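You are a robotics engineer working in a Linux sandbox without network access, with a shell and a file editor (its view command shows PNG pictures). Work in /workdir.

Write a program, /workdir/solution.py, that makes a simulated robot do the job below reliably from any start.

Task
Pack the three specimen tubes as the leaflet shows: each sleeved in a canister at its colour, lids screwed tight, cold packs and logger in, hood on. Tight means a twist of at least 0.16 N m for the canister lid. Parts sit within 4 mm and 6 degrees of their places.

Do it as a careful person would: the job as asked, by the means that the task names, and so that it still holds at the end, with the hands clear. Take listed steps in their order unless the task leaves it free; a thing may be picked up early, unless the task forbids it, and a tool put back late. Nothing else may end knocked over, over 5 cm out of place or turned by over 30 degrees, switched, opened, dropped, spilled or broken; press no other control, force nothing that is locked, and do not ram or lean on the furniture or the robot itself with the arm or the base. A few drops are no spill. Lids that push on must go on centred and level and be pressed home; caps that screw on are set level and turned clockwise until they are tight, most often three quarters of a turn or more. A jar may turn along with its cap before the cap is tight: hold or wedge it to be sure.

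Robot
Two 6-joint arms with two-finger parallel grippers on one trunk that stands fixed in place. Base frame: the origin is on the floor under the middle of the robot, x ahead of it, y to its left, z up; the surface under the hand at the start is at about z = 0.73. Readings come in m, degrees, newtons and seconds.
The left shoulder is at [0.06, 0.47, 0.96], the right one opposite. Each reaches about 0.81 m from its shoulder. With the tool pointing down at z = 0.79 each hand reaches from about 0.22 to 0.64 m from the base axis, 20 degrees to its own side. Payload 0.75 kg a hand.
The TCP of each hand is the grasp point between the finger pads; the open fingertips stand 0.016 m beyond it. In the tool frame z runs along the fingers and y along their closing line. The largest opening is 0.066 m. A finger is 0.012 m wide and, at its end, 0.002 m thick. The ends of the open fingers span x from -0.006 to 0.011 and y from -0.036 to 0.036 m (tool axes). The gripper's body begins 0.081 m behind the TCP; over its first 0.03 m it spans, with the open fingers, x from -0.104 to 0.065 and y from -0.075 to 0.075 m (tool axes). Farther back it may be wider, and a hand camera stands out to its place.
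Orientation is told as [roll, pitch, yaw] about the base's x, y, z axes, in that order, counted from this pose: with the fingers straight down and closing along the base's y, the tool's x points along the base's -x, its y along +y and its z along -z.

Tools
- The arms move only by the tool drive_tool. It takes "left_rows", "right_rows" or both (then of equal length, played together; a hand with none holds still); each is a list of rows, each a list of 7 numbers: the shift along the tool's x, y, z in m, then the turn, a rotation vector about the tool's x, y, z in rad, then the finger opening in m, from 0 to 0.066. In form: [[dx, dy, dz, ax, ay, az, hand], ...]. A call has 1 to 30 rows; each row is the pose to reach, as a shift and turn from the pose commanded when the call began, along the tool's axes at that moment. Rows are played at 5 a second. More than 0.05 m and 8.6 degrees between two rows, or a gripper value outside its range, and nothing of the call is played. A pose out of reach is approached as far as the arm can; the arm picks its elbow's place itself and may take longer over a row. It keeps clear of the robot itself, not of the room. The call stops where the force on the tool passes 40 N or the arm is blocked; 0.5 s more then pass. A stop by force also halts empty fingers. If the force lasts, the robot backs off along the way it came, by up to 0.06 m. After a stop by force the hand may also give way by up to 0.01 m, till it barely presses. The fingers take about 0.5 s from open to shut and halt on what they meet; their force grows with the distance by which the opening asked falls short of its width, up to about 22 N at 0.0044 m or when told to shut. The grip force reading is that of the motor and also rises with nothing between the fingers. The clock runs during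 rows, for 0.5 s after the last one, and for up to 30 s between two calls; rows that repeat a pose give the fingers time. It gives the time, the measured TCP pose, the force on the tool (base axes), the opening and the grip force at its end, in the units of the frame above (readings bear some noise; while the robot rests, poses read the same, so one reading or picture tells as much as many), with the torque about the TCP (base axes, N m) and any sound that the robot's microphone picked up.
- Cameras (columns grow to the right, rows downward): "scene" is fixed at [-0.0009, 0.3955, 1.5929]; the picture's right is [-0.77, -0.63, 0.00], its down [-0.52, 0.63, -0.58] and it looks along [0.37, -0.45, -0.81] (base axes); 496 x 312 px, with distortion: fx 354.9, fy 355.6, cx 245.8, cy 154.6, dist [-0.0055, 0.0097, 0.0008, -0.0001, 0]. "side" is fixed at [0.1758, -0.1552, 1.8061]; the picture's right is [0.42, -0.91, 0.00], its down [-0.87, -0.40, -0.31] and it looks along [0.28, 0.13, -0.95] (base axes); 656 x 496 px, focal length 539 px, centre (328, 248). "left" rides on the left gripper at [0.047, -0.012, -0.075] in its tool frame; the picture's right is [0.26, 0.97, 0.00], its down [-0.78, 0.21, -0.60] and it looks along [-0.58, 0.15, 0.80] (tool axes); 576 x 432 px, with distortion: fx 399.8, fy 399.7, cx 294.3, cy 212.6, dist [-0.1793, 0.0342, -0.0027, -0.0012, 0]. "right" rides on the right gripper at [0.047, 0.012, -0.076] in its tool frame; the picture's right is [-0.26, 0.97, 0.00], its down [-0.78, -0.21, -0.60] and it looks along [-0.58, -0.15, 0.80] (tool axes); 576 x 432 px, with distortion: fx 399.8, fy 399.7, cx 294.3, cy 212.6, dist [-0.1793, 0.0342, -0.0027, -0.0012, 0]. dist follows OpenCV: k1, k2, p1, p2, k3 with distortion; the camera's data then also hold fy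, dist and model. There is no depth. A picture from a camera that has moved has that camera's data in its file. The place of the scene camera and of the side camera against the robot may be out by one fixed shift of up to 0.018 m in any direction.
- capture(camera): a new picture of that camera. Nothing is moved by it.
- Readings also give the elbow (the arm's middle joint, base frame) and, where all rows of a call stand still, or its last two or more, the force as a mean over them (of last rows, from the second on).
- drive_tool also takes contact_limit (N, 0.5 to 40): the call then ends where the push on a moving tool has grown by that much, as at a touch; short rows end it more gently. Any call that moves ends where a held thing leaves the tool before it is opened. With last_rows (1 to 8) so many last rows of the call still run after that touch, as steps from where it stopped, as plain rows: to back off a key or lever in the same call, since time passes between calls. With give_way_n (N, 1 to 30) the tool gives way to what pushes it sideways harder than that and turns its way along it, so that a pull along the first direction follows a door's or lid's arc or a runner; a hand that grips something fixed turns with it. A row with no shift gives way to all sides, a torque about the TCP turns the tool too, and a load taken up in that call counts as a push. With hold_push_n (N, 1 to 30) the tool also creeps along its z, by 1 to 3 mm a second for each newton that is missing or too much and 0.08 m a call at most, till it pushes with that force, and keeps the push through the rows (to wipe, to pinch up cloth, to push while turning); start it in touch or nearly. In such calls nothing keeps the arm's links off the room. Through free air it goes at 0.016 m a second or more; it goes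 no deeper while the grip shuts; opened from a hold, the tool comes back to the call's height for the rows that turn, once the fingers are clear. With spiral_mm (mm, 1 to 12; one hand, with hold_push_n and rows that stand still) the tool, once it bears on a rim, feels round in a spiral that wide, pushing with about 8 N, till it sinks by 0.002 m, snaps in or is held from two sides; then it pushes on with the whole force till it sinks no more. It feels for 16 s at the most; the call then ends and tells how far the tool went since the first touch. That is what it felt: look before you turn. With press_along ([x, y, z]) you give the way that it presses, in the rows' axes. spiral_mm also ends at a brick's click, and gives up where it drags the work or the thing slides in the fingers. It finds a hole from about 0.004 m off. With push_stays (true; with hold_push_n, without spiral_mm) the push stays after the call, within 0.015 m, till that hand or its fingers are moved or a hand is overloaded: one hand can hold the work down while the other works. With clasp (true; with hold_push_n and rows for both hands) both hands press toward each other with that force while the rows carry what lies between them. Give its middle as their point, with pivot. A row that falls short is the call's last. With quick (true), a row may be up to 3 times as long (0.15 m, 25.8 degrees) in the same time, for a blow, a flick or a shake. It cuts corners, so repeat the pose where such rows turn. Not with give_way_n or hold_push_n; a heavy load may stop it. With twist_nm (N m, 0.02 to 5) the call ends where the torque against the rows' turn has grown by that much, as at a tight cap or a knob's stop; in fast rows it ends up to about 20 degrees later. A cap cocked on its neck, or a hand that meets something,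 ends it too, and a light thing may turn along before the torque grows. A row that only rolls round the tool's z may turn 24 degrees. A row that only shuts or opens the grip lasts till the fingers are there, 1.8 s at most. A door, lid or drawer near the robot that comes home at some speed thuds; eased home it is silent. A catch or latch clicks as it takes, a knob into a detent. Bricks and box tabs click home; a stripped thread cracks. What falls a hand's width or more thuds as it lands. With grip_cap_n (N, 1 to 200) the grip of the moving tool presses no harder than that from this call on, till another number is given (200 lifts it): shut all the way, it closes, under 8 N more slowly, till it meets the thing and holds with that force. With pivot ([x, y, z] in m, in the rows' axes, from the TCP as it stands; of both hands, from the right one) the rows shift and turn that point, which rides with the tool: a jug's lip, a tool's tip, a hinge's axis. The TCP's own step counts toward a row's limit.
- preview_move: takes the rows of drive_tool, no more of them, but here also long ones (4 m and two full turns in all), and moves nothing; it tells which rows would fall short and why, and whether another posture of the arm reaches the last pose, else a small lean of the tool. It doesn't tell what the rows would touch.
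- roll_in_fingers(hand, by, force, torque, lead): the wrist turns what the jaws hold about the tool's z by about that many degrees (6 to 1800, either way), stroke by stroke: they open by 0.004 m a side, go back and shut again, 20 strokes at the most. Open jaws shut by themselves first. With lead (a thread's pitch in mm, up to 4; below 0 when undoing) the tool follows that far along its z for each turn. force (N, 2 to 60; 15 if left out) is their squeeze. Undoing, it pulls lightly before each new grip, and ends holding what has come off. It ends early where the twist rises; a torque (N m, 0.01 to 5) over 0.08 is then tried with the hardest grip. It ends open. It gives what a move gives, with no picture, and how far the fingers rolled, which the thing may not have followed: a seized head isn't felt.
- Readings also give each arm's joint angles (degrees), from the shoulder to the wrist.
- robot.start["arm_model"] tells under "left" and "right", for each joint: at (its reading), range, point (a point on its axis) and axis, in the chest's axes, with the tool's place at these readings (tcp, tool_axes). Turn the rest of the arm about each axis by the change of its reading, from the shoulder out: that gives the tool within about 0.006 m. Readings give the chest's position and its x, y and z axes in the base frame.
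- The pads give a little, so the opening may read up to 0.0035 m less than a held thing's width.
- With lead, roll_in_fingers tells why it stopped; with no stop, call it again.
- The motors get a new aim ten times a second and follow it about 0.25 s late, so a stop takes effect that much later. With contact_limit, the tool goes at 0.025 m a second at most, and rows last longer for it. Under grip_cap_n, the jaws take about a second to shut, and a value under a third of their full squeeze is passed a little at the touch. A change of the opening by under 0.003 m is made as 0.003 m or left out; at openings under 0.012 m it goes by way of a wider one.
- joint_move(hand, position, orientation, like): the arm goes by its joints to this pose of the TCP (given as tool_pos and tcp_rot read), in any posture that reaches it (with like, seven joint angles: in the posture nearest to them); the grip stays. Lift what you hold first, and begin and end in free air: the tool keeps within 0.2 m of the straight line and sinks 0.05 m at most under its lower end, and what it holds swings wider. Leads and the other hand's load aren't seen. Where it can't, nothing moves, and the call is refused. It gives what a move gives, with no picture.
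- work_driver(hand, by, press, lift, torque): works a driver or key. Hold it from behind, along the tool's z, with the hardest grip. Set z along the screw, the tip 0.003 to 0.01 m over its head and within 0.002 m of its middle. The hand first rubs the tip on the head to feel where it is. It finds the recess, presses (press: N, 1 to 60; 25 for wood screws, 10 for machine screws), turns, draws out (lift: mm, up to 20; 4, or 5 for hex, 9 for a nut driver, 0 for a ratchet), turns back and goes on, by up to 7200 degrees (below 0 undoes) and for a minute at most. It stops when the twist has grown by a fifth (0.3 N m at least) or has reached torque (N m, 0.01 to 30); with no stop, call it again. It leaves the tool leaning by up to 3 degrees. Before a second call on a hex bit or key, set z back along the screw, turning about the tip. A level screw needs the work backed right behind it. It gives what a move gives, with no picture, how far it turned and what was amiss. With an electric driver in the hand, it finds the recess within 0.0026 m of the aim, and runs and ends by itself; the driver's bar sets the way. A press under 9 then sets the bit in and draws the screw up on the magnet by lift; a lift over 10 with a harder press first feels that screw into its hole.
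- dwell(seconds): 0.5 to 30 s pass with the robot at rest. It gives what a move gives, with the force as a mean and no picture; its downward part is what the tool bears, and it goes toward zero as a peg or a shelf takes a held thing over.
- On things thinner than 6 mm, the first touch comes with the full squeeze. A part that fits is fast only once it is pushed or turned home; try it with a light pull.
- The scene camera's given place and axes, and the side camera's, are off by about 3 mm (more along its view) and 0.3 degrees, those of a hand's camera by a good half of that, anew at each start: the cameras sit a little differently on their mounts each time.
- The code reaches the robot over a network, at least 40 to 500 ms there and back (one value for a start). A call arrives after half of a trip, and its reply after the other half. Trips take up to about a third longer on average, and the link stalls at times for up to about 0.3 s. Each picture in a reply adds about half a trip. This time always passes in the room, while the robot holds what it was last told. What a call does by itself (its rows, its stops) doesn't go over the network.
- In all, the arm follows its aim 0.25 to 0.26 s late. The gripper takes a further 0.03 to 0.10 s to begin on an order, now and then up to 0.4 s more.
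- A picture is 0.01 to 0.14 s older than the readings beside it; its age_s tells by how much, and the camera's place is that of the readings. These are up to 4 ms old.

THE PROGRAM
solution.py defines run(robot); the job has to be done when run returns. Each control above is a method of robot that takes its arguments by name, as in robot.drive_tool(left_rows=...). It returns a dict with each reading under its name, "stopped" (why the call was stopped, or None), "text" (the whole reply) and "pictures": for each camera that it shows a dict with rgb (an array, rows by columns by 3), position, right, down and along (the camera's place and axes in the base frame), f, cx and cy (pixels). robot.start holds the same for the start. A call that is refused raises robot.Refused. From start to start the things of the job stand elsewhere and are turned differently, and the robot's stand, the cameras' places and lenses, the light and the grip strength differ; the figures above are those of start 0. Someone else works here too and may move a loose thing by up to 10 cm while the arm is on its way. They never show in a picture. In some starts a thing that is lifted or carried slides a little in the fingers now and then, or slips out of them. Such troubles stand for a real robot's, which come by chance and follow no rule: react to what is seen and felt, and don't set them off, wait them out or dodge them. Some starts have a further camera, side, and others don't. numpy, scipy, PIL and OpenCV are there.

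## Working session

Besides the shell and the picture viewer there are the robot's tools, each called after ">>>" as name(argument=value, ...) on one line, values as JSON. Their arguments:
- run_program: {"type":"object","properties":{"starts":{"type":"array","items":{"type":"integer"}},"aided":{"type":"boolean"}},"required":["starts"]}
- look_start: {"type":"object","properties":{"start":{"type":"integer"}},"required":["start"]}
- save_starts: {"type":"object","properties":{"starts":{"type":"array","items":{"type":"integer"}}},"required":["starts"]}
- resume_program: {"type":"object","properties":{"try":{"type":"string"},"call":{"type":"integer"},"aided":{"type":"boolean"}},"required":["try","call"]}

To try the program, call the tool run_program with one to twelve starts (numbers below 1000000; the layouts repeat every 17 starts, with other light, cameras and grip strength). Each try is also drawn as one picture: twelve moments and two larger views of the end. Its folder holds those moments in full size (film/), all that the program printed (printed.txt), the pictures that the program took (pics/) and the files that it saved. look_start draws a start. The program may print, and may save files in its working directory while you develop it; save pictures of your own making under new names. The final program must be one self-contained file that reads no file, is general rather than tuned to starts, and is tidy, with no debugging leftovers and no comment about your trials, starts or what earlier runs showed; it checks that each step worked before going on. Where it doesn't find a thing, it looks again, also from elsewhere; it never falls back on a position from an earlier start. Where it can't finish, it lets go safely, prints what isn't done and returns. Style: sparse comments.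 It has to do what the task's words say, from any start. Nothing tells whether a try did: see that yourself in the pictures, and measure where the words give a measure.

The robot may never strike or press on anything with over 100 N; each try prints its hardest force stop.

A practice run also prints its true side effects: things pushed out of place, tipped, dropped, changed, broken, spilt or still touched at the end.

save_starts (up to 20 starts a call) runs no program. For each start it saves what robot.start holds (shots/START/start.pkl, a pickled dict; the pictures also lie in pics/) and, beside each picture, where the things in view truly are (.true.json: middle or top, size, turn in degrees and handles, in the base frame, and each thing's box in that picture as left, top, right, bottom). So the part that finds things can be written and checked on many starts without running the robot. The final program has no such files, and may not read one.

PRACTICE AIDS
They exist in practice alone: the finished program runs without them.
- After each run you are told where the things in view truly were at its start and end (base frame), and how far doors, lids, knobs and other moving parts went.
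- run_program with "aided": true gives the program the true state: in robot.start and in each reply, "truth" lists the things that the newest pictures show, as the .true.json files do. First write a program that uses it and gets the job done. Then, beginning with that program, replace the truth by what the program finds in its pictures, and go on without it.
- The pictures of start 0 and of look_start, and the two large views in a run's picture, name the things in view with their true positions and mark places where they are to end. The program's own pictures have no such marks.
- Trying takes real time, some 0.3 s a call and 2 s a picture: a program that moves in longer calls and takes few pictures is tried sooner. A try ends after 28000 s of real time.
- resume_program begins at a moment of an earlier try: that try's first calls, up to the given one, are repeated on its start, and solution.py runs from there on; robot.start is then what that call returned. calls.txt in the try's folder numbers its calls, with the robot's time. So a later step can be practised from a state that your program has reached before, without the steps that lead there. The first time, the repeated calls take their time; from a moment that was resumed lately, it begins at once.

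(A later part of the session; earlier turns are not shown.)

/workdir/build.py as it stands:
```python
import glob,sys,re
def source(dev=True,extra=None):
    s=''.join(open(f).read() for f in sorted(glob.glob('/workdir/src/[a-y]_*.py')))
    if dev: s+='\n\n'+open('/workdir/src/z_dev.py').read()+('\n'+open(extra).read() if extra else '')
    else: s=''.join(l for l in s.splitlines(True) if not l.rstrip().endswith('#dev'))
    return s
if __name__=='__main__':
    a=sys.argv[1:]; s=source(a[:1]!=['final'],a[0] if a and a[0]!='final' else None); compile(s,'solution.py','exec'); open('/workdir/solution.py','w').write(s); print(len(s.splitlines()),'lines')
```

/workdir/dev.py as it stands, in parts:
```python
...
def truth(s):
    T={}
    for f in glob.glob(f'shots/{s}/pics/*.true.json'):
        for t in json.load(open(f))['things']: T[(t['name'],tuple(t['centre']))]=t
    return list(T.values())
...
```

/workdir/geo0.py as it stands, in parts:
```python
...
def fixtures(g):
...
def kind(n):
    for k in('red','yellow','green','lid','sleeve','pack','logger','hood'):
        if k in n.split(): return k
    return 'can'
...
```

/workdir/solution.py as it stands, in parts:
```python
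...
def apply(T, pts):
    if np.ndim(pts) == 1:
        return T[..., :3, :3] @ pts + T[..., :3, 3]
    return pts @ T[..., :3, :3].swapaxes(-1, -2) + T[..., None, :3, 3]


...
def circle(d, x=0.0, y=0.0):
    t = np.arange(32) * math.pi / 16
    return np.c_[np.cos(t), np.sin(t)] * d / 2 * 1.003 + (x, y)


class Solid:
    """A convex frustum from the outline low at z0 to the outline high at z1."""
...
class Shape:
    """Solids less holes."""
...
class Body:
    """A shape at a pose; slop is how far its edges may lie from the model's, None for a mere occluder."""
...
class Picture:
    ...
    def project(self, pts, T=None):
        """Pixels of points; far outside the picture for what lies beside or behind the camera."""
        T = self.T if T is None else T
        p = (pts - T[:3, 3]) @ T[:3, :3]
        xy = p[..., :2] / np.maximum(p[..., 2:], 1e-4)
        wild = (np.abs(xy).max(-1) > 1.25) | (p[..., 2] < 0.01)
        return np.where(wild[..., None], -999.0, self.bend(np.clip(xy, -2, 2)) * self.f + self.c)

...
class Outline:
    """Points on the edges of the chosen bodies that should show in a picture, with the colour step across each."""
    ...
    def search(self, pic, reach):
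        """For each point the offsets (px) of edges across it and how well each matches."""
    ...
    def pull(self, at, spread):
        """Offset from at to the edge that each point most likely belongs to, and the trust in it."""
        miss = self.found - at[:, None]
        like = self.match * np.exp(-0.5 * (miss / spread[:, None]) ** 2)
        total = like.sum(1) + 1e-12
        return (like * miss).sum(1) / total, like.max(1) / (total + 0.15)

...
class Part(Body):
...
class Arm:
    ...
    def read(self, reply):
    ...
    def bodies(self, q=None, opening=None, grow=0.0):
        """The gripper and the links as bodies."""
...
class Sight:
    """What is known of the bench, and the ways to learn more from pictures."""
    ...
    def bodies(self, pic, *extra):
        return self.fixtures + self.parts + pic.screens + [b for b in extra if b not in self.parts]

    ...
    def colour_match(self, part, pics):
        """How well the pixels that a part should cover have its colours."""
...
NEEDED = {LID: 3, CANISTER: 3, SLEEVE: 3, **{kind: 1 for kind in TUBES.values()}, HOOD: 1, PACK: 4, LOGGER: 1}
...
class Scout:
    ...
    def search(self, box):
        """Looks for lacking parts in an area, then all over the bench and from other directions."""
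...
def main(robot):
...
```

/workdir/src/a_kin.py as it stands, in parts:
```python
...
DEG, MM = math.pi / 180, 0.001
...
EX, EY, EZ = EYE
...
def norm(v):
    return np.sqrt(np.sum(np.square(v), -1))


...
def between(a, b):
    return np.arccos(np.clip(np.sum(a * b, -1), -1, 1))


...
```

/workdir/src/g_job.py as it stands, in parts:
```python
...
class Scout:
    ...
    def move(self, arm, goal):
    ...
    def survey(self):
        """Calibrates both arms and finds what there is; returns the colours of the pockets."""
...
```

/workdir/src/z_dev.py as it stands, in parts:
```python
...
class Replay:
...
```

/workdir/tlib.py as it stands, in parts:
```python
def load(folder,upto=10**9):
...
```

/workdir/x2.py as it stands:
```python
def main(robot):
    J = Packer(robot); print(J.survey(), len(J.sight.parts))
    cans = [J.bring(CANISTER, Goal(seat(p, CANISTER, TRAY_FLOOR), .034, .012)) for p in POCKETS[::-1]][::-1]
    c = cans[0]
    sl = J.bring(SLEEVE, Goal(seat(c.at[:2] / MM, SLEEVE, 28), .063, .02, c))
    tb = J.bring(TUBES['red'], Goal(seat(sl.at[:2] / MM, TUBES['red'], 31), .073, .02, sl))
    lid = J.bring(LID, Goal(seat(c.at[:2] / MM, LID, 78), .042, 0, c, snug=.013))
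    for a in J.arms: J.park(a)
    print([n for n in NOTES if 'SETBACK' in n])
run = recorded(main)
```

```bash
cd /workdir
n() { grep -v '^#\|^servo\|^seed\|^homes\|flip\|^calib\|^move\|^found' runs/$1/notes.txt; }; n 005_start3 | cut -c1-150 | head -130
```

```text
plan canister 2.9  goal
pick canister right 0.63 208 [ 0.2 -0.1 -0.6 -0.2  0.2 -1. ] (-47.9 242.9 40.4 | yaw 33.3 tilt 0.2)
at grip [0.  0.2 0.2 0.  0.  0. ]
grasp canister 44.9 None
measure canister 1 0.33 296 [ 0.9 -0.3  0.6  0.4 -0.3  0.3] (-48.6 242.7 57.2 | yaw 33.4 tilt 0.2)
plan canister 1.9 held goal
put canister right 2 (0.0 -78.0 66.0 | yaw 0.0 tilt 0.0) rise 8 tilt 42
measure canister 2 0.13 363 [ 0.7 -0.2  0.4 -0.2 -1.3  0.3] (0.6 -77.5 106.3 | yaw 0.4 tilt 1.3)
settle right [2.1 1.7 1.7]
settle right [1.3 0.8 1.3]
settle right [ 0.5 -0.4  0.7]
  down to 21 miss [0.67 0.2  0.28] [-0.9  0.2 -0.8]
  down to 8 miss [ 0.35  0.69 -0.48] [ 0.3  0.1 -1.7]
left canister 0.38 262 [-0.4  0.2 -1.8  0.3  1.2  0.4]
plan canister 3.2  spot
pick canister left 0.59 245 [ 0.2  0.8 -0.2 -0.1  0.1 -0.8] (-67.9 325.7 40.8 | yaw 17.3 tilt 0.2)
at grip [ 0.4 -0.  -0.1 -0.1  0.1 -0.4]
grasp canister 44.9 None
measure canister 1 0.4 362 [ 0.1  0.3 -0.6  0.4  0.1  0.4] (-67.4 326.2 61.4 | yaw 17.8 tilt 0.4)
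plan canister 3.1 held spot
put canister left 1 (-160.0 115.0 41.0 | yaw -90.0 tilt 0.0) rise 0 tilt 1
measure canister 1 0.19 292 [ 0.3 -0.1  0.4 -0.6 -0.1 -0.2] (-159.2 114.3 55.9 | yaw -90.2 tilt 0.7)
settle left [-0.6  0.1 -0.9]
  down to 0 miss [ 0.12 -0.16  0.84] [ 4.5 -7.6  0. ]
left canister 0.34 244 [ 0.2 -0.6  0.3 -0.6 -0.2 -0.1]
plan canister 0.6  goal
pick canister right 0.67 244 [-0.5  0.1 -0.4  0.7  0.   0.1] (-160.3 114.5 40.9 | yaw -90.0 tilt 0.3)
at grip [-0.3 -0.1 -0.  -0.   0.  -0.1]
grasp canister 44.9 None
measure canister 1 0.39 250 [ 1.2  0.3  0.2  0.5 -0.7  0.4] (-159.7 116.1 62.3 | yaw -89.6 tilt 1.5)
plan canister 0.3 held goal
put canister right 2 (0.0 0.0 62.0 | yaw 180.0 tilt 0.0) rise 4 tilt 1
measure canister 2 0.2 348 [ 1.  -0.1 -0.1 -0.9 -1.3 -0.4] (0.3 0.4 104.9 | yaw 179.7 tilt 1.6)
settle right [ 0.6 -0.1 -1.7]
  down to 21 miss [-0.68  2.19  3.3 ] [ 6.1  4.7 -2. ]
  down to 4 miss [-0.89  0.36  2.09] [ 6.4  4.4 -1.8]
left canister 0.3 265 [ 0.   0.5 -2.2  0.1  0.7  0. ]
plan canister 2.4  goal
pick canister left 0.68 199 [ 1.   0.3 -0.4 -0.4 -0.2  0.2] (-42.2 438.1 37.9 | yaw 161.2 tilt 16.0)
at grip [-1.   1.2  0.4 -0.   0.1  0.1]
grasp canister 44.9 None
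measure canister 1 0.6 236 [ 0.3 -0.1  1.1  0.4  0.2  0.4] (-42.1 437.2 58.7 | yaw 161.7 tilt 15.7)
plan canister 1.7 held goal
put canister left 2 (0.0 78.0 62.0 | yaw 90.0 tilt 0.0) rise 4 tilt 48
measure canister 2 0.68 389 [-1.1  1.3  0.9  0.9  2.7 -0.1] (-1.7 79.1 105.2 | yaw 90.0 tilt 3.0)
settle left [ 1.5 -0.8  3.4]
settle left [ 0.3  1.5 -2.7]
settle left [ 1.1  0.3 -1.8]
  down to 21 miss [-2.33  0.72 -8.78] [ 2.2 -6.8  5.5]
measure canister 2 0.71 402 [-1.2  0.9  0.3  0.3  0.8 -0.2] (-3.0 79.4 104.4 | yaw 89.8 tilt 1.3)
settle left [1.3 0.6 1.2]
settle left [0.6 0.1 0.3]
  down to 21 miss [-2.76  0.55 -9.23] [ 0.1 -5.   5.7]
measure canister 2 0.69 390 [-0.4 -0.5  0.  -0.6  1.1  0.4] (0.2 76.6 106.9 | yaw 90.3 tilt 1.3)
settle left [-0.3 -0.1  0.1]
  down to 21 miss [ -2.36   0.85 -11.75] [-5.8  9.7  4.3]
measure canister 2 0.68 379 [-0.3 -0.1 -2.2 -0.1 -1.1  0.5] (-0.1 77.8 105.0 | yaw 90.5 tilt 1.0)
settle left [ 0.4  0.3 -1.2]
  down to 21 miss [-0.13 -0.15 -0.13] [ 2.4 -4.7 -2.4]
  down to 4 miss [-0.33 -0.22 -2.55] [-0.4  1.4 -0.8]
left canister 0.71 308 [ 0.6 -0.7 -1.4  0.   0.1 -0.1]
plan sleeve 1.8  goal
pick sleeve left 0.54 126 [-0.1  0.2  0.1 -0.4 -0.4  0.1] (30.0 210.1 46.1 | yaw 0.9 tilt 0.7)
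at grip [-0.7  1.2 -0.6  0.2  0.  -0. ]
grasp sleeve 35.0 None
measure sleeve 1 0.38 128 [-1.1  0.2 -2.   2.8  2.4  0.1] (29.7 209.2 64.7 | yaw 1.1 tilt 2.8)
plan sleeve 1.5 held goal
put sleeve left 2 (0.6 77.3 66.0 | yaw 15.0 tilt 0.0) rise 0 tilt 39
  inside (0.8 77.0 56.6 | yaw 89.9 tilt 0.1)
measure sleeve 2 0.41 175 [-0.6  0.7  0.3 -0.  -0.  -0.1] (1.1 77.4 146.2 | yaw 14.9 tilt 0.2)
settle left [-0.8  0.1 -0.2]
  down to 50 miss [-0.3   0.87  0.45] [ 0.8 -1.7 -0.8]
  down to 0 miss [-2.29  1.1  -7.06] [-3.1  4.3  2.9]
  inside (0.8 77.0 56.6 | yaw 89.9 tilt 0.2)
measure sleeve 2 0.43 170 [-0.9  1.   0.2  2.5  2.2 -0. ] (-0.5 77.2 143.9 | yaw 14.8 tilt 3.2)
settle left [-0.6  0.5 -1.5]
  down to 50 miss [-0.75 -0.69  0.12] [-2.7  3.7 -0.9]
  down to 0 miss [-1.09  1.85 -8.1 ] [-3.7  4.9  2.2]
  inside (0.3 76.9 56.5 | yaw 89.9 tilt 0.2)
measure sleeve 2 0.42 185 [-1.2  1.1  1.9 -0.  -0.8 -0.2] (-0.7 77.4 145.5 | yaw 14.8 tilt 1.0)
settle left [0.3 0.3 0.2]
  down to 50 miss [ 1.33 -0.44  1.85] [ 4.4 -5.   0.1]
  down to 0 miss [-2.01  0.91 -8.95] [-3.2  5.1  4.2]
  inside (0.7 76.8 56.5 | yaw 89.9 tilt 0.2)
measure sleeve 2 0.42 182 [-0.1  0.2 -0.1  0.7  0.4 -0.1] (-0.3 77.1 143.0 | yaw 15.0 tilt 0.7)
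settle left [-1.  -0.5  1.4]
settle left [ 0.2 -0.7 -0.7]
  down to 50 miss [ 0.18 -0.26  0.31] [ 2.8 -4.7 -0.1]
  down to 0 miss [-1.66  1.39 -8.68] [-5.   5.5  6.3]
SETBACK the sleeve does not go in
plan sleeve 1.7 held goal
put sleeve left 2 (0.6 77.3 66.0 | yaw -15.0 tilt 0.0) rise 0 tilt 42
  inside (0.6 76.8 56.5 | yaw 89.9 tilt 0.2)
measure sleeve 2 0.51 185 [-0.1  0.4 -0.7  1.3  0.4  0. ] (0.5 77.7 142.7 | yaw -14.9 tilt 1.4)
settle left [-0.2 -1.4  2.6]
settle left [-0.1 -0.5  0.8]
  down to 50 miss [ 0.87 -1.17 -1.29] [-4.4  3.2 -0.8]
  down to 0 miss [-1.99  1.01 -8.02] [-0.6  1.5  4. ]
  inside (0.8 76.8 56.6 | yaw 89.9 tilt 0.2)
measure sleeve 2 0.5 183 [-0.2  0.4 -0.1  0.9  0.5  0. ] (-0.3 78.4 142.8 | yaw -14.8 tilt 1.1)
settle left [-1.  -0.9  3. ]
settle left [ 0.  -0.8  1. ]
  down to 50 miss [ 0.5  -0.2   1.59] [ 1.8 -2.4 -0.7]
  down to 0 miss [-1.77  1.67 -7.96] [-0.2  1.6  3.6]
  inside (0.4 77.1 56.6 | yaw 89.9 tilt 0.2)
measure sleeve 2 0.52 179 [-0.1  0.7  0.1  1.8  0.4 -0. ] (-0.1 78.1 143.9 | yaw -15.1 tilt 1.8)
settle left [-0.6  0.2 -2.2]
settle left [-0.8 -0.5 -0.3]
  down to 50 miss [ 0.95 -1.47  0.24] [-3.2  3.7 -0.8]
  down to 0 miss [-1.84  0.97 -7.85] [-0.4  1.6  2.8]
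  inside (0.6 76.9 56.6 | yaw 89.9 tilt 0.2)
measure sleeve 2 0.51 173 [-0.2  0.4 -0.   0.6  0.3  0. ] (0.2 78.0 144.0 | yaw -14.7 tilt 0.8)
settle left [ 0.   0.  -0.6]
  down to 50 miss [-0.17 -0.09  1.43] [ 1.9 -2.3 -2. ]
  down to 0 miss [-1.38  0.97 -7.67] [-5.2  4.2  3.3]
SETBACK the sleeve does not go in
plan sleeve 2.2 held goal
put sleeve left 2 (0.6 77.3 66.0 | yaw -30.0 tilt 0.0) rise 0 tilt 47
  inside (0.5 77.0 56.7 | yaw 89.9 tilt 0.2)
measure sleeve 2 0.48 194 [-0.3  0.  -9.   0.9  0.1  0. ] (1.7 77.6 138.1 | yaw -29.5 tilt 0.8)
  inside (0.5 77.0 56.7 | yaw 89.9 tilt 0.2)
measure sleeve 2 0.49 192 [ 0.1  0.1 -0.  -0.   0.2  0. ] (0.3 76.4 143.5 | yaw -29.8 tilt 0.2)
settle left [-0.  -0.9  1.4]
settle left [ 0.1  0.6 -0.6]
  down to 50 miss [ 0.56 -0.65  1.48] [ 0.3  0.5 -1.2]
  down to 0 miss [ 0.02 -1.05 -0.11] [-3.8  2.7 -1. ]
left sleeve 0.66 133 [ 0.5  0.1 -0.7 -0.8 -0.6 -0. ]
plan red tube 2.0  goal
pick red tube left 0.77 76 [-0.7  0.9  0.2  0.   0.2 -0. ] (104.1 290.6 56.2 | yaw -90.1 tilt 0.2)
at grip [-0.2  0.2  0.   0.1  0.2 -0.1]
```

```bash
cd /workdir && n() { grep -v '^#\|^servo\|^seed\|^homes\|flip\|^calib\|^move\|^found' runs/$1/notes.txt; }; n 005_start3 | cut -c1-150 | tail -n +131; cat > rp.py <<'E'
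# replays a run with its own solution.py, keeping every best_fit (part, pics, poses) for offline work:  rp.py folder
import sys,types
folder=sys.argv[1]; M=types.ModuleType('M'); sys.modules['M']=M; exec(open(folder+'/solution.py').read(),M.__dict__); import copy,pickle,cv2,numpy as np
r=M.Replay(folder); OUT=[]; old=M.Sight.best_fit
def hook(self,part,pics,starts,doubt,enough=.55):
    m=old(self,part,pics,starts,doubt,enough)
    OUT.append(dict(i=r.i,kind=part.kind.name,held=bool(part.holder),T=part.T,starts=starts,doubt=doubt,m=m,parts=[(p.kind.name,p.T,p.placed) for p in self.parts if p is not part],
       pics=[dict(rgb=p.rgb,f=p.f,c=p.c,dist=p.dist,T=p.T,h=p.h,w=p.w,mask=None,sure=p.sure,screens=[([(s.__dict__) for s in b.shape.solids],b.T) for b in p.screens]) for p in pics]))
    return m
M.Sight.best_fit=hook
try: M.main(r) if hasattr(M,'main') else M.run_final(r)
except BaseException as e: print('ended',repr(e))
pickle.dump(OUT,open(folder+'/fits.pkl','wb')); print(len(OUT))
E
cat >> tlib.py <<'E'
KINDS={k.name:k for k in NEEDED}
def fitcase(c):
    S=Sight(); S.parts=[Part(KINDS[n],T) for n,T,_ in c['parts']]; part=Part(KINDS[c['kind']],c['T']); S.parts.append(part); pics=[]
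    for d in c['pics']:
        p=Picture.__new__(Picture); p.__dict__.update(d); scr=[]
        for sol,T in d['screens']:
            ss=[]
            for x in sol: s=Solid.__new__(Solid); s.__dict__.update(x); ss.append(s)
            scr.append(Body(Shape(ss),T))
        p.screens=scr; pics.append(p)
    return S,part,pics
def zoom(S,part,pic,txt='',size=380,dots=True):
    uv=pic.project(apply(part.T,part.shape.corners)); uv=np.clip(uv,0,(pic.w,pic.h)); c=(uv.max(0)+uv.min(0))/2; k=min(3,size*.8/max(np.ptp(uv,axis=0).max(),1))
    A=np.array([[k,0,size/2-c[0]*k],[0,k,size/2-c[1]*k]]); im=cv2.warpAffine(pic.rgb[...,::-1].copy(),A,(size,size),flags=cv2.INTER_CUBIC)
    o=Outline(pic,S.bodies(pic,part),[part],4.0)
    if len(o) and dots:
        o.search(pic,4); tr=o.pull(np.zeros(len(o)),0.5+o.blur)[1]
        for u,t in zip(o.uv,tr): cv2.circle(im,tuple(np.round(A@np.r_[u,1]).astype(int).tolist()),1,(0,int(255*min(t/.8,1)),int(255*(1-min(t/.8,1)))),-1)
    cv2.putText(im,txt,(3,14),0,.5,(0,255,255)); return im
def sheet(ims,n=4,f='v/a.png'):
    ims=ims+[0*ims[0]]*(-len(ims)%n); cv2.imwrite(f,np.vstack([np.hstack(ims[i:i+n]) for i in range(0,len(ims),n)]))
E
cat > fz.py <<'E'
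import build,dev,sys; exec(build.source()); exec(open('tlib.py').read())
C=pickle.load(open(sys.argv[1]+'/fits.pkl','rb'))
if len(sys.argv)==2: print([(k,c['kind'][:3],len(c['pics']),round(c['m'],2)) for k,c in enumerate(C)]); sys.exit()
ims=[]
for k in map(int,sys.argv[2:]):
    S,part,pics=fitcase(C[k]); ims+=[zoom(S,part,p,'%d m%.2f col%.2f'%(k,C[k]['m'],S.colour_match(part,[p]))) for p in pics]
sheet(ims)
E
export OMP_NUM_THREADS=1; python rp.py runs/005_start3 && python fz.py runs/005_start3 | sed 's/np.float64//g'
```

```text
grasp red tube 16.9 None
measure red tube 1 0.61 57 [-0.9 -0.3  0.3 -0.   0.5  0. ] (105.0 290.3 100.7 | yaw -90.1 tilt 0.4)
plan red tube 1.4 held goal
put red tube left 2 (1.0 77.4 87.0 | yaw -120.0 tilt 0.0) rise 12 tilt 35
  inside (1.0 77.1 65.2 | yaw -30.0 tilt 1.0)
measure red tube 2 0.32 116 [ 0.6 -0.6 -0.5 -0.3 -0.7 -0.1] (-0.4 76.9 160.0 | yaw -120.1 tilt 0.7)
settle left [-0.8  0.1  0.6]
  down to 60 miss [ 0.07 -0.36 -0.96] [-3.6  4.7 -1.7]
  down to 12 miss [ 0.81 -0.72  2.94] [ 4.  -4.1 -0.9]
left red tube 0.71 100 [-0.7  0.5  2.6  0.  -0.1  0. ]
plan lid 0.1  goal
pick lid right 0.45 115 [-0.6  0.5 -0.4 -0.1  0.   0. ] (-158.5 207.2 32.6 | yaw -0.7 tilt 0.2)
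at grip [ 0.7  0.6  2.7  0.1 -0.3 -0.1]
grasp lid 50.7 None
measure lid 1 0.41 152 [ 1.4  0.2 -0.3  1.1  0.7 -0. ] (-158.4 208.0 51.0 | yaw -0.8 tilt 1.5)
plan lid 0.1 held goal
put lid right 2 (0.5 77.0 103.0 | yaw -15.0 tilt 0.0) rise 0 tilt 14
  inside (0.5 77.0 56.6 | yaw 89.9 tilt 0.2)
measure lid 2 0.4 202 [-0.7  0.4  0.2 -1.5  1.  -0. ] (-0.3 75.9 153.9 | yaw -15.3 tilt 2.0)
settle right [ 0.4 -0.3  0.8]
  down to 0 miss [-1.42 -1.06 -4.77] [0.4 1.2 1. ]
left lid 0.52 239 [ 0.1  0.8  4.6 -1.1  0.6 -0.2]
('red', 'yellow', 'green') 18
['SETBACK the sleeve does not go in', 'SETBACK the sleeve does not go in']
33
[(0, 'can', 1, (0.33)), (1, 'can', 2, (0.13)), (2, 'can', 2, (0.38)), (3, 'can', 1, (0.4)), (4, 'can', 1, (0.19)), (5, 'can', 1, (0.34)), (6, 'can', 1, (0.39)), (7, 'can', 2, (0.2)), (8, 'can', 2, (0.3)), (9, 'can', 1, (0.6)), (10, 'can', 2, (0.68)), (11, 'can', 2, (0.71)), (12, 'can', 2, (0.69)), (13, 'can', 2, (0.68)), (14, 'can', 2, (0.71)), (15, 'sle', 1, (0.38)), (16, 'sle', 2, (0.41)), (17, 'sle', 2, (0.43)), (18, 'sle', 2, (0.42)), (19, 'sle', 2, (0.42)), (20, 'sle', 2, (0.51)), (21, 'sle', 2, (0.5)), (22, 'sle', 2, (0.52)), (23, 'sle', 2, (0.51)), (24, 'sle', 2, (0.48)), (25, 'sle', 2, (0.49)), (26, 'sle', 2, (0.66)), (27, 'red', 1, (0.61)), (28, 'red', 2, (0.32)), (29, 'red', 2, (0.71)), (30, 'lid', 1, (0.41)), (31, 'lid', 2, (0.4)), (32, 'lid', 2, (0.52))]
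```

```bash
cd /workdir && python fz.py runs/005_start3 1 11 15 30 16 28 31
```

```text
(no output)
```

View /workdir/v/a.png

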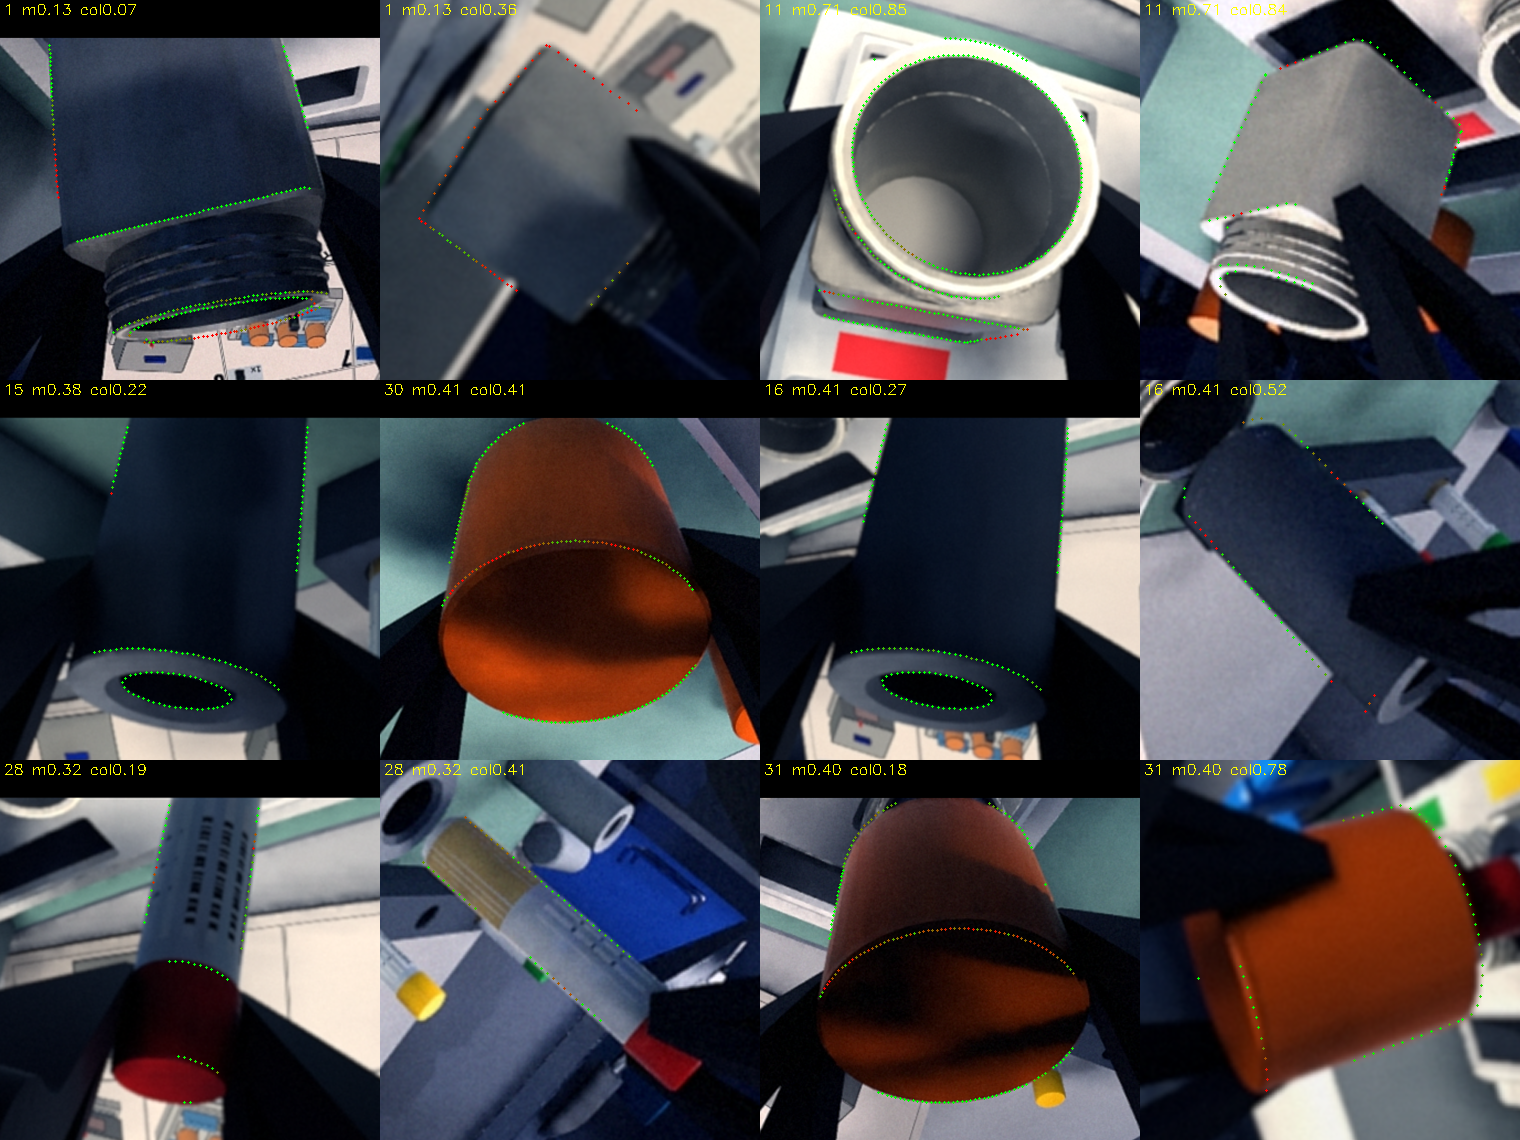

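```bash
cd /workdir && cat >> tlib.py <<'E'
def true_of(r,i,name,near,o):
    for j in range(i-1,max(i-3,0),-1):
        T=[t for t in r.log[j][2].get('truth',[]) if name.split()[0] in t['name'].split() and (name=='lid')==('lid' in t['name']) and norm(t['centre']-o-near)<.02]
        if T: return T[0]
E
cat > fe.py <<'E'
import build,dev,sys; exec(build.source()); exec(open('tlib.py').read())
f=sys.argv[1]; C=pickle.load(open(f+'/fits.pkl','rb')); r=Replay(f); o=dev.off(int(f.split('start')[1])%17)+[.455,-.07,.73]
for k,c in enumerate(C):
    t=true_of(r,c['i'],c['kind'],c['T'][:3,3],o)
    if k==0: print(t)
    if t: print(k,c['kind'][:3],c['held'],[int(p['sure']) for p in c['pics']],(c['T'][:3,3]-t['centre']+o)/MM,'tilt %.1f true %.1f'%(between(c['T'][:3,2],EZ)/DEG,t['tilt']),(np.array(t['centre'])-o)/MM)
E
python fe.py runs/005_start3
```

```text
{'name': 'square canister', 'centre': [0.456, 0.123, 0.787], 'size': [0.046, 0.046, 0.066], 'yaw': 124.0, 'tilt': 0, 'foot_top_z': [0.754, 0.82]}
0 can True [0] [ 0.42 -0.27  0.21] tilt 0.2 true 0.0 [-49. 243.  57.]
1 can True [1, 1] [-0.39 -0.5   0.29] tilt 1.3 true 0.0 [  1. -77. 106.]
2 can False [1, 1] [-0.41  0.2  -0.81] tilt 1.2 true 0.0 [  0. -78.  57.]
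3 can True [1] [ 0.63  0.21 -0.63] tilt 0.4 true 0.0 [-68. 326.  62.]
4 can True [1] [ 0.83  0.29 -0.08] tilt 0.7 true 0.0 [-160.  114.   56.]
5 can False [1] [ 1.17 -0.62  0.27] tilt 0.6 true 0.0 [-161.  115.   41.]
6 can True [1] [0.34 0.12 0.33] tilt 1.5 true 1.0 [-160.  116.   62.]
7 can True [1, 1] [ 1.32 -0.59 -0.05] tilt 1.6 true 1.0 [ -1.   1. 105.]
8 can False [1, 1] [ 1.02 -0.54 -1.22] tilt 0.7 true 0.0 [-1.  1. 57.]
9 can True [0] [ 0.92  0.19 -0.29] tilt 15.7 true 17.0 [-43. 437.  59.]
10 can True [1, 1] [0.26 0.09 0.2 ] tilt 3.0 true 1.0 [ -2.  79. 105.]
11 can True [1, 1] [-0.97  1.38  0.37] tilt 1.3 true 1.0 [ -2.  78. 104.]
12 can True [1, 1] [-0.76  0.57 -0.11] tilt 1.3 true 1.0 [  1.  76. 107.]
13 can True [1, 1] [-1.09  0.77  0.03] tilt 1.0 true 2.0 [  1.  77. 105.]
14 can False [1, 1] [-1.45  0.32 -0.4 ] tilt 0.1 true 0.0 [ 2. 77. 57.]
15 sle True [1] [ 0.68  0.21 -1.26] tilt 2.8 true 0.0 [ 29. 209.  66.]
16 sle True [1, 1] [ 0.06  0.4  -1.75] tilt 0.2 true 3.0 [  1.  77. 148.]
17 sle True [1, 1] [ 0.46  0.2  -1.14] tilt 3.2 true 1.0 [ -1.  77. 145.]
18 sle True [1, 1] [-0.71  0.39  0.47] tilt 1.0 true 0.0 [  0.  77. 145.]
19 sle True [1, 1] [-0.3   0.08  1.03] tilt 0.7 true 1.0 [  0.  77. 142.]
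20 sle True [1, 1] [-0.49  0.69  0.66] tilt 1.4 true 1.0 [  1.  77. 142.]
21 sle True [1, 1] [-0.32  0.45 -0.17] tilt 1.1 true 1.0 [  0.  78. 143.]
22 sle True [1, 1] [-0.07  1.15 -0.14] tilt 1.8 true 2.0 [  0.  77. 144.]
23 sle True [1, 1] [ 0.21  0.96 -0.02] tilt 0.8 true 1.0 [  0.  77. 144.]
24 sle True [1, 1] [-0.28  0.62  0.11] tilt 0.8 true 1.0 [  2.  77. 138.]
25 sle True [1, 1] [-0.7   0.35  0.46] tilt 0.2 true 0.0 [  1.  76. 143.]
26 sle False [1, 1] [ 0.04  0.37 -0.75] tilt 1.0 true 0.0 [ 1. 77. 66.]
27 red True [0] [-2.01  0.33  0.71] tilt 0.4 true 0.0 [107. 290. 100.]
28 red True [1, 1] [-0.35  0.86  0.02] tilt 0.7 true 1.0 [  0.  76. 160.]
29 red False [1, 1] [-0.64  0.89 -0.37] tilt 0.1 true 0.0 [ 1. 77. 78.]
```

```bash
cd /workdir && cat > z2.py <<'E'
import build,dev,sys; exec(build.source()); exec(open('tlib.py').read())
print({t['name']:t['size'] for t in dev.truth(0)})
C=pickle.load(open('runs/005_start3/fits.pkl','rb')); ims=[]
for k,j in((13,1),(14,1),(22,1),(28,1),(29,1),(32,1)):
    S,part,pics=fitcase(C[k]); p=pics[j]; im=zoom(S,part,p,str(k),510,False); im=(255*(im/255.)**.6).astype('u1')
    uv=np.clip(p.project(apply(part.T,part.shape.corners)),0,(p.w,p.h)); c=(uv.max(0)+uv.min(0))/2; kk=min(3,510*.8/np.ptp(uv,axis=0).max())
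    for u in Outline(p,S.bodies(p),S.fixtures[:1]+S.parts,6.0).uv: cv2.circle(im,tuple(np.round(((u-c)*kk+255)*8).astype(int).tolist()),8,(0,0,255),-1,cv2.LINE_AA,3)
    ims.append(im)
sheet(ims,3)
E
python z2.py
```

```text
{'square canister': [0.046, 0.046, 0.066], 'absorbent sleeve': [0.036, 0.036, 0.076], 'red capped specimen tube': [0.018, 0.018, 0.088], 'yellow capped specimen tube': [0.018, 0.018, 0.088], 'green capped specimen tube': [0.018, 0.018, 0.088], 'slim cold pack': [0.083, 0.018, 0.066], 'temperature logger': [0.026, 0.016, 0.068], 'shipper hood': [0.26, 0.186, 0.126], 'canister lid': [0.052, 0.052, 0.05]}
```

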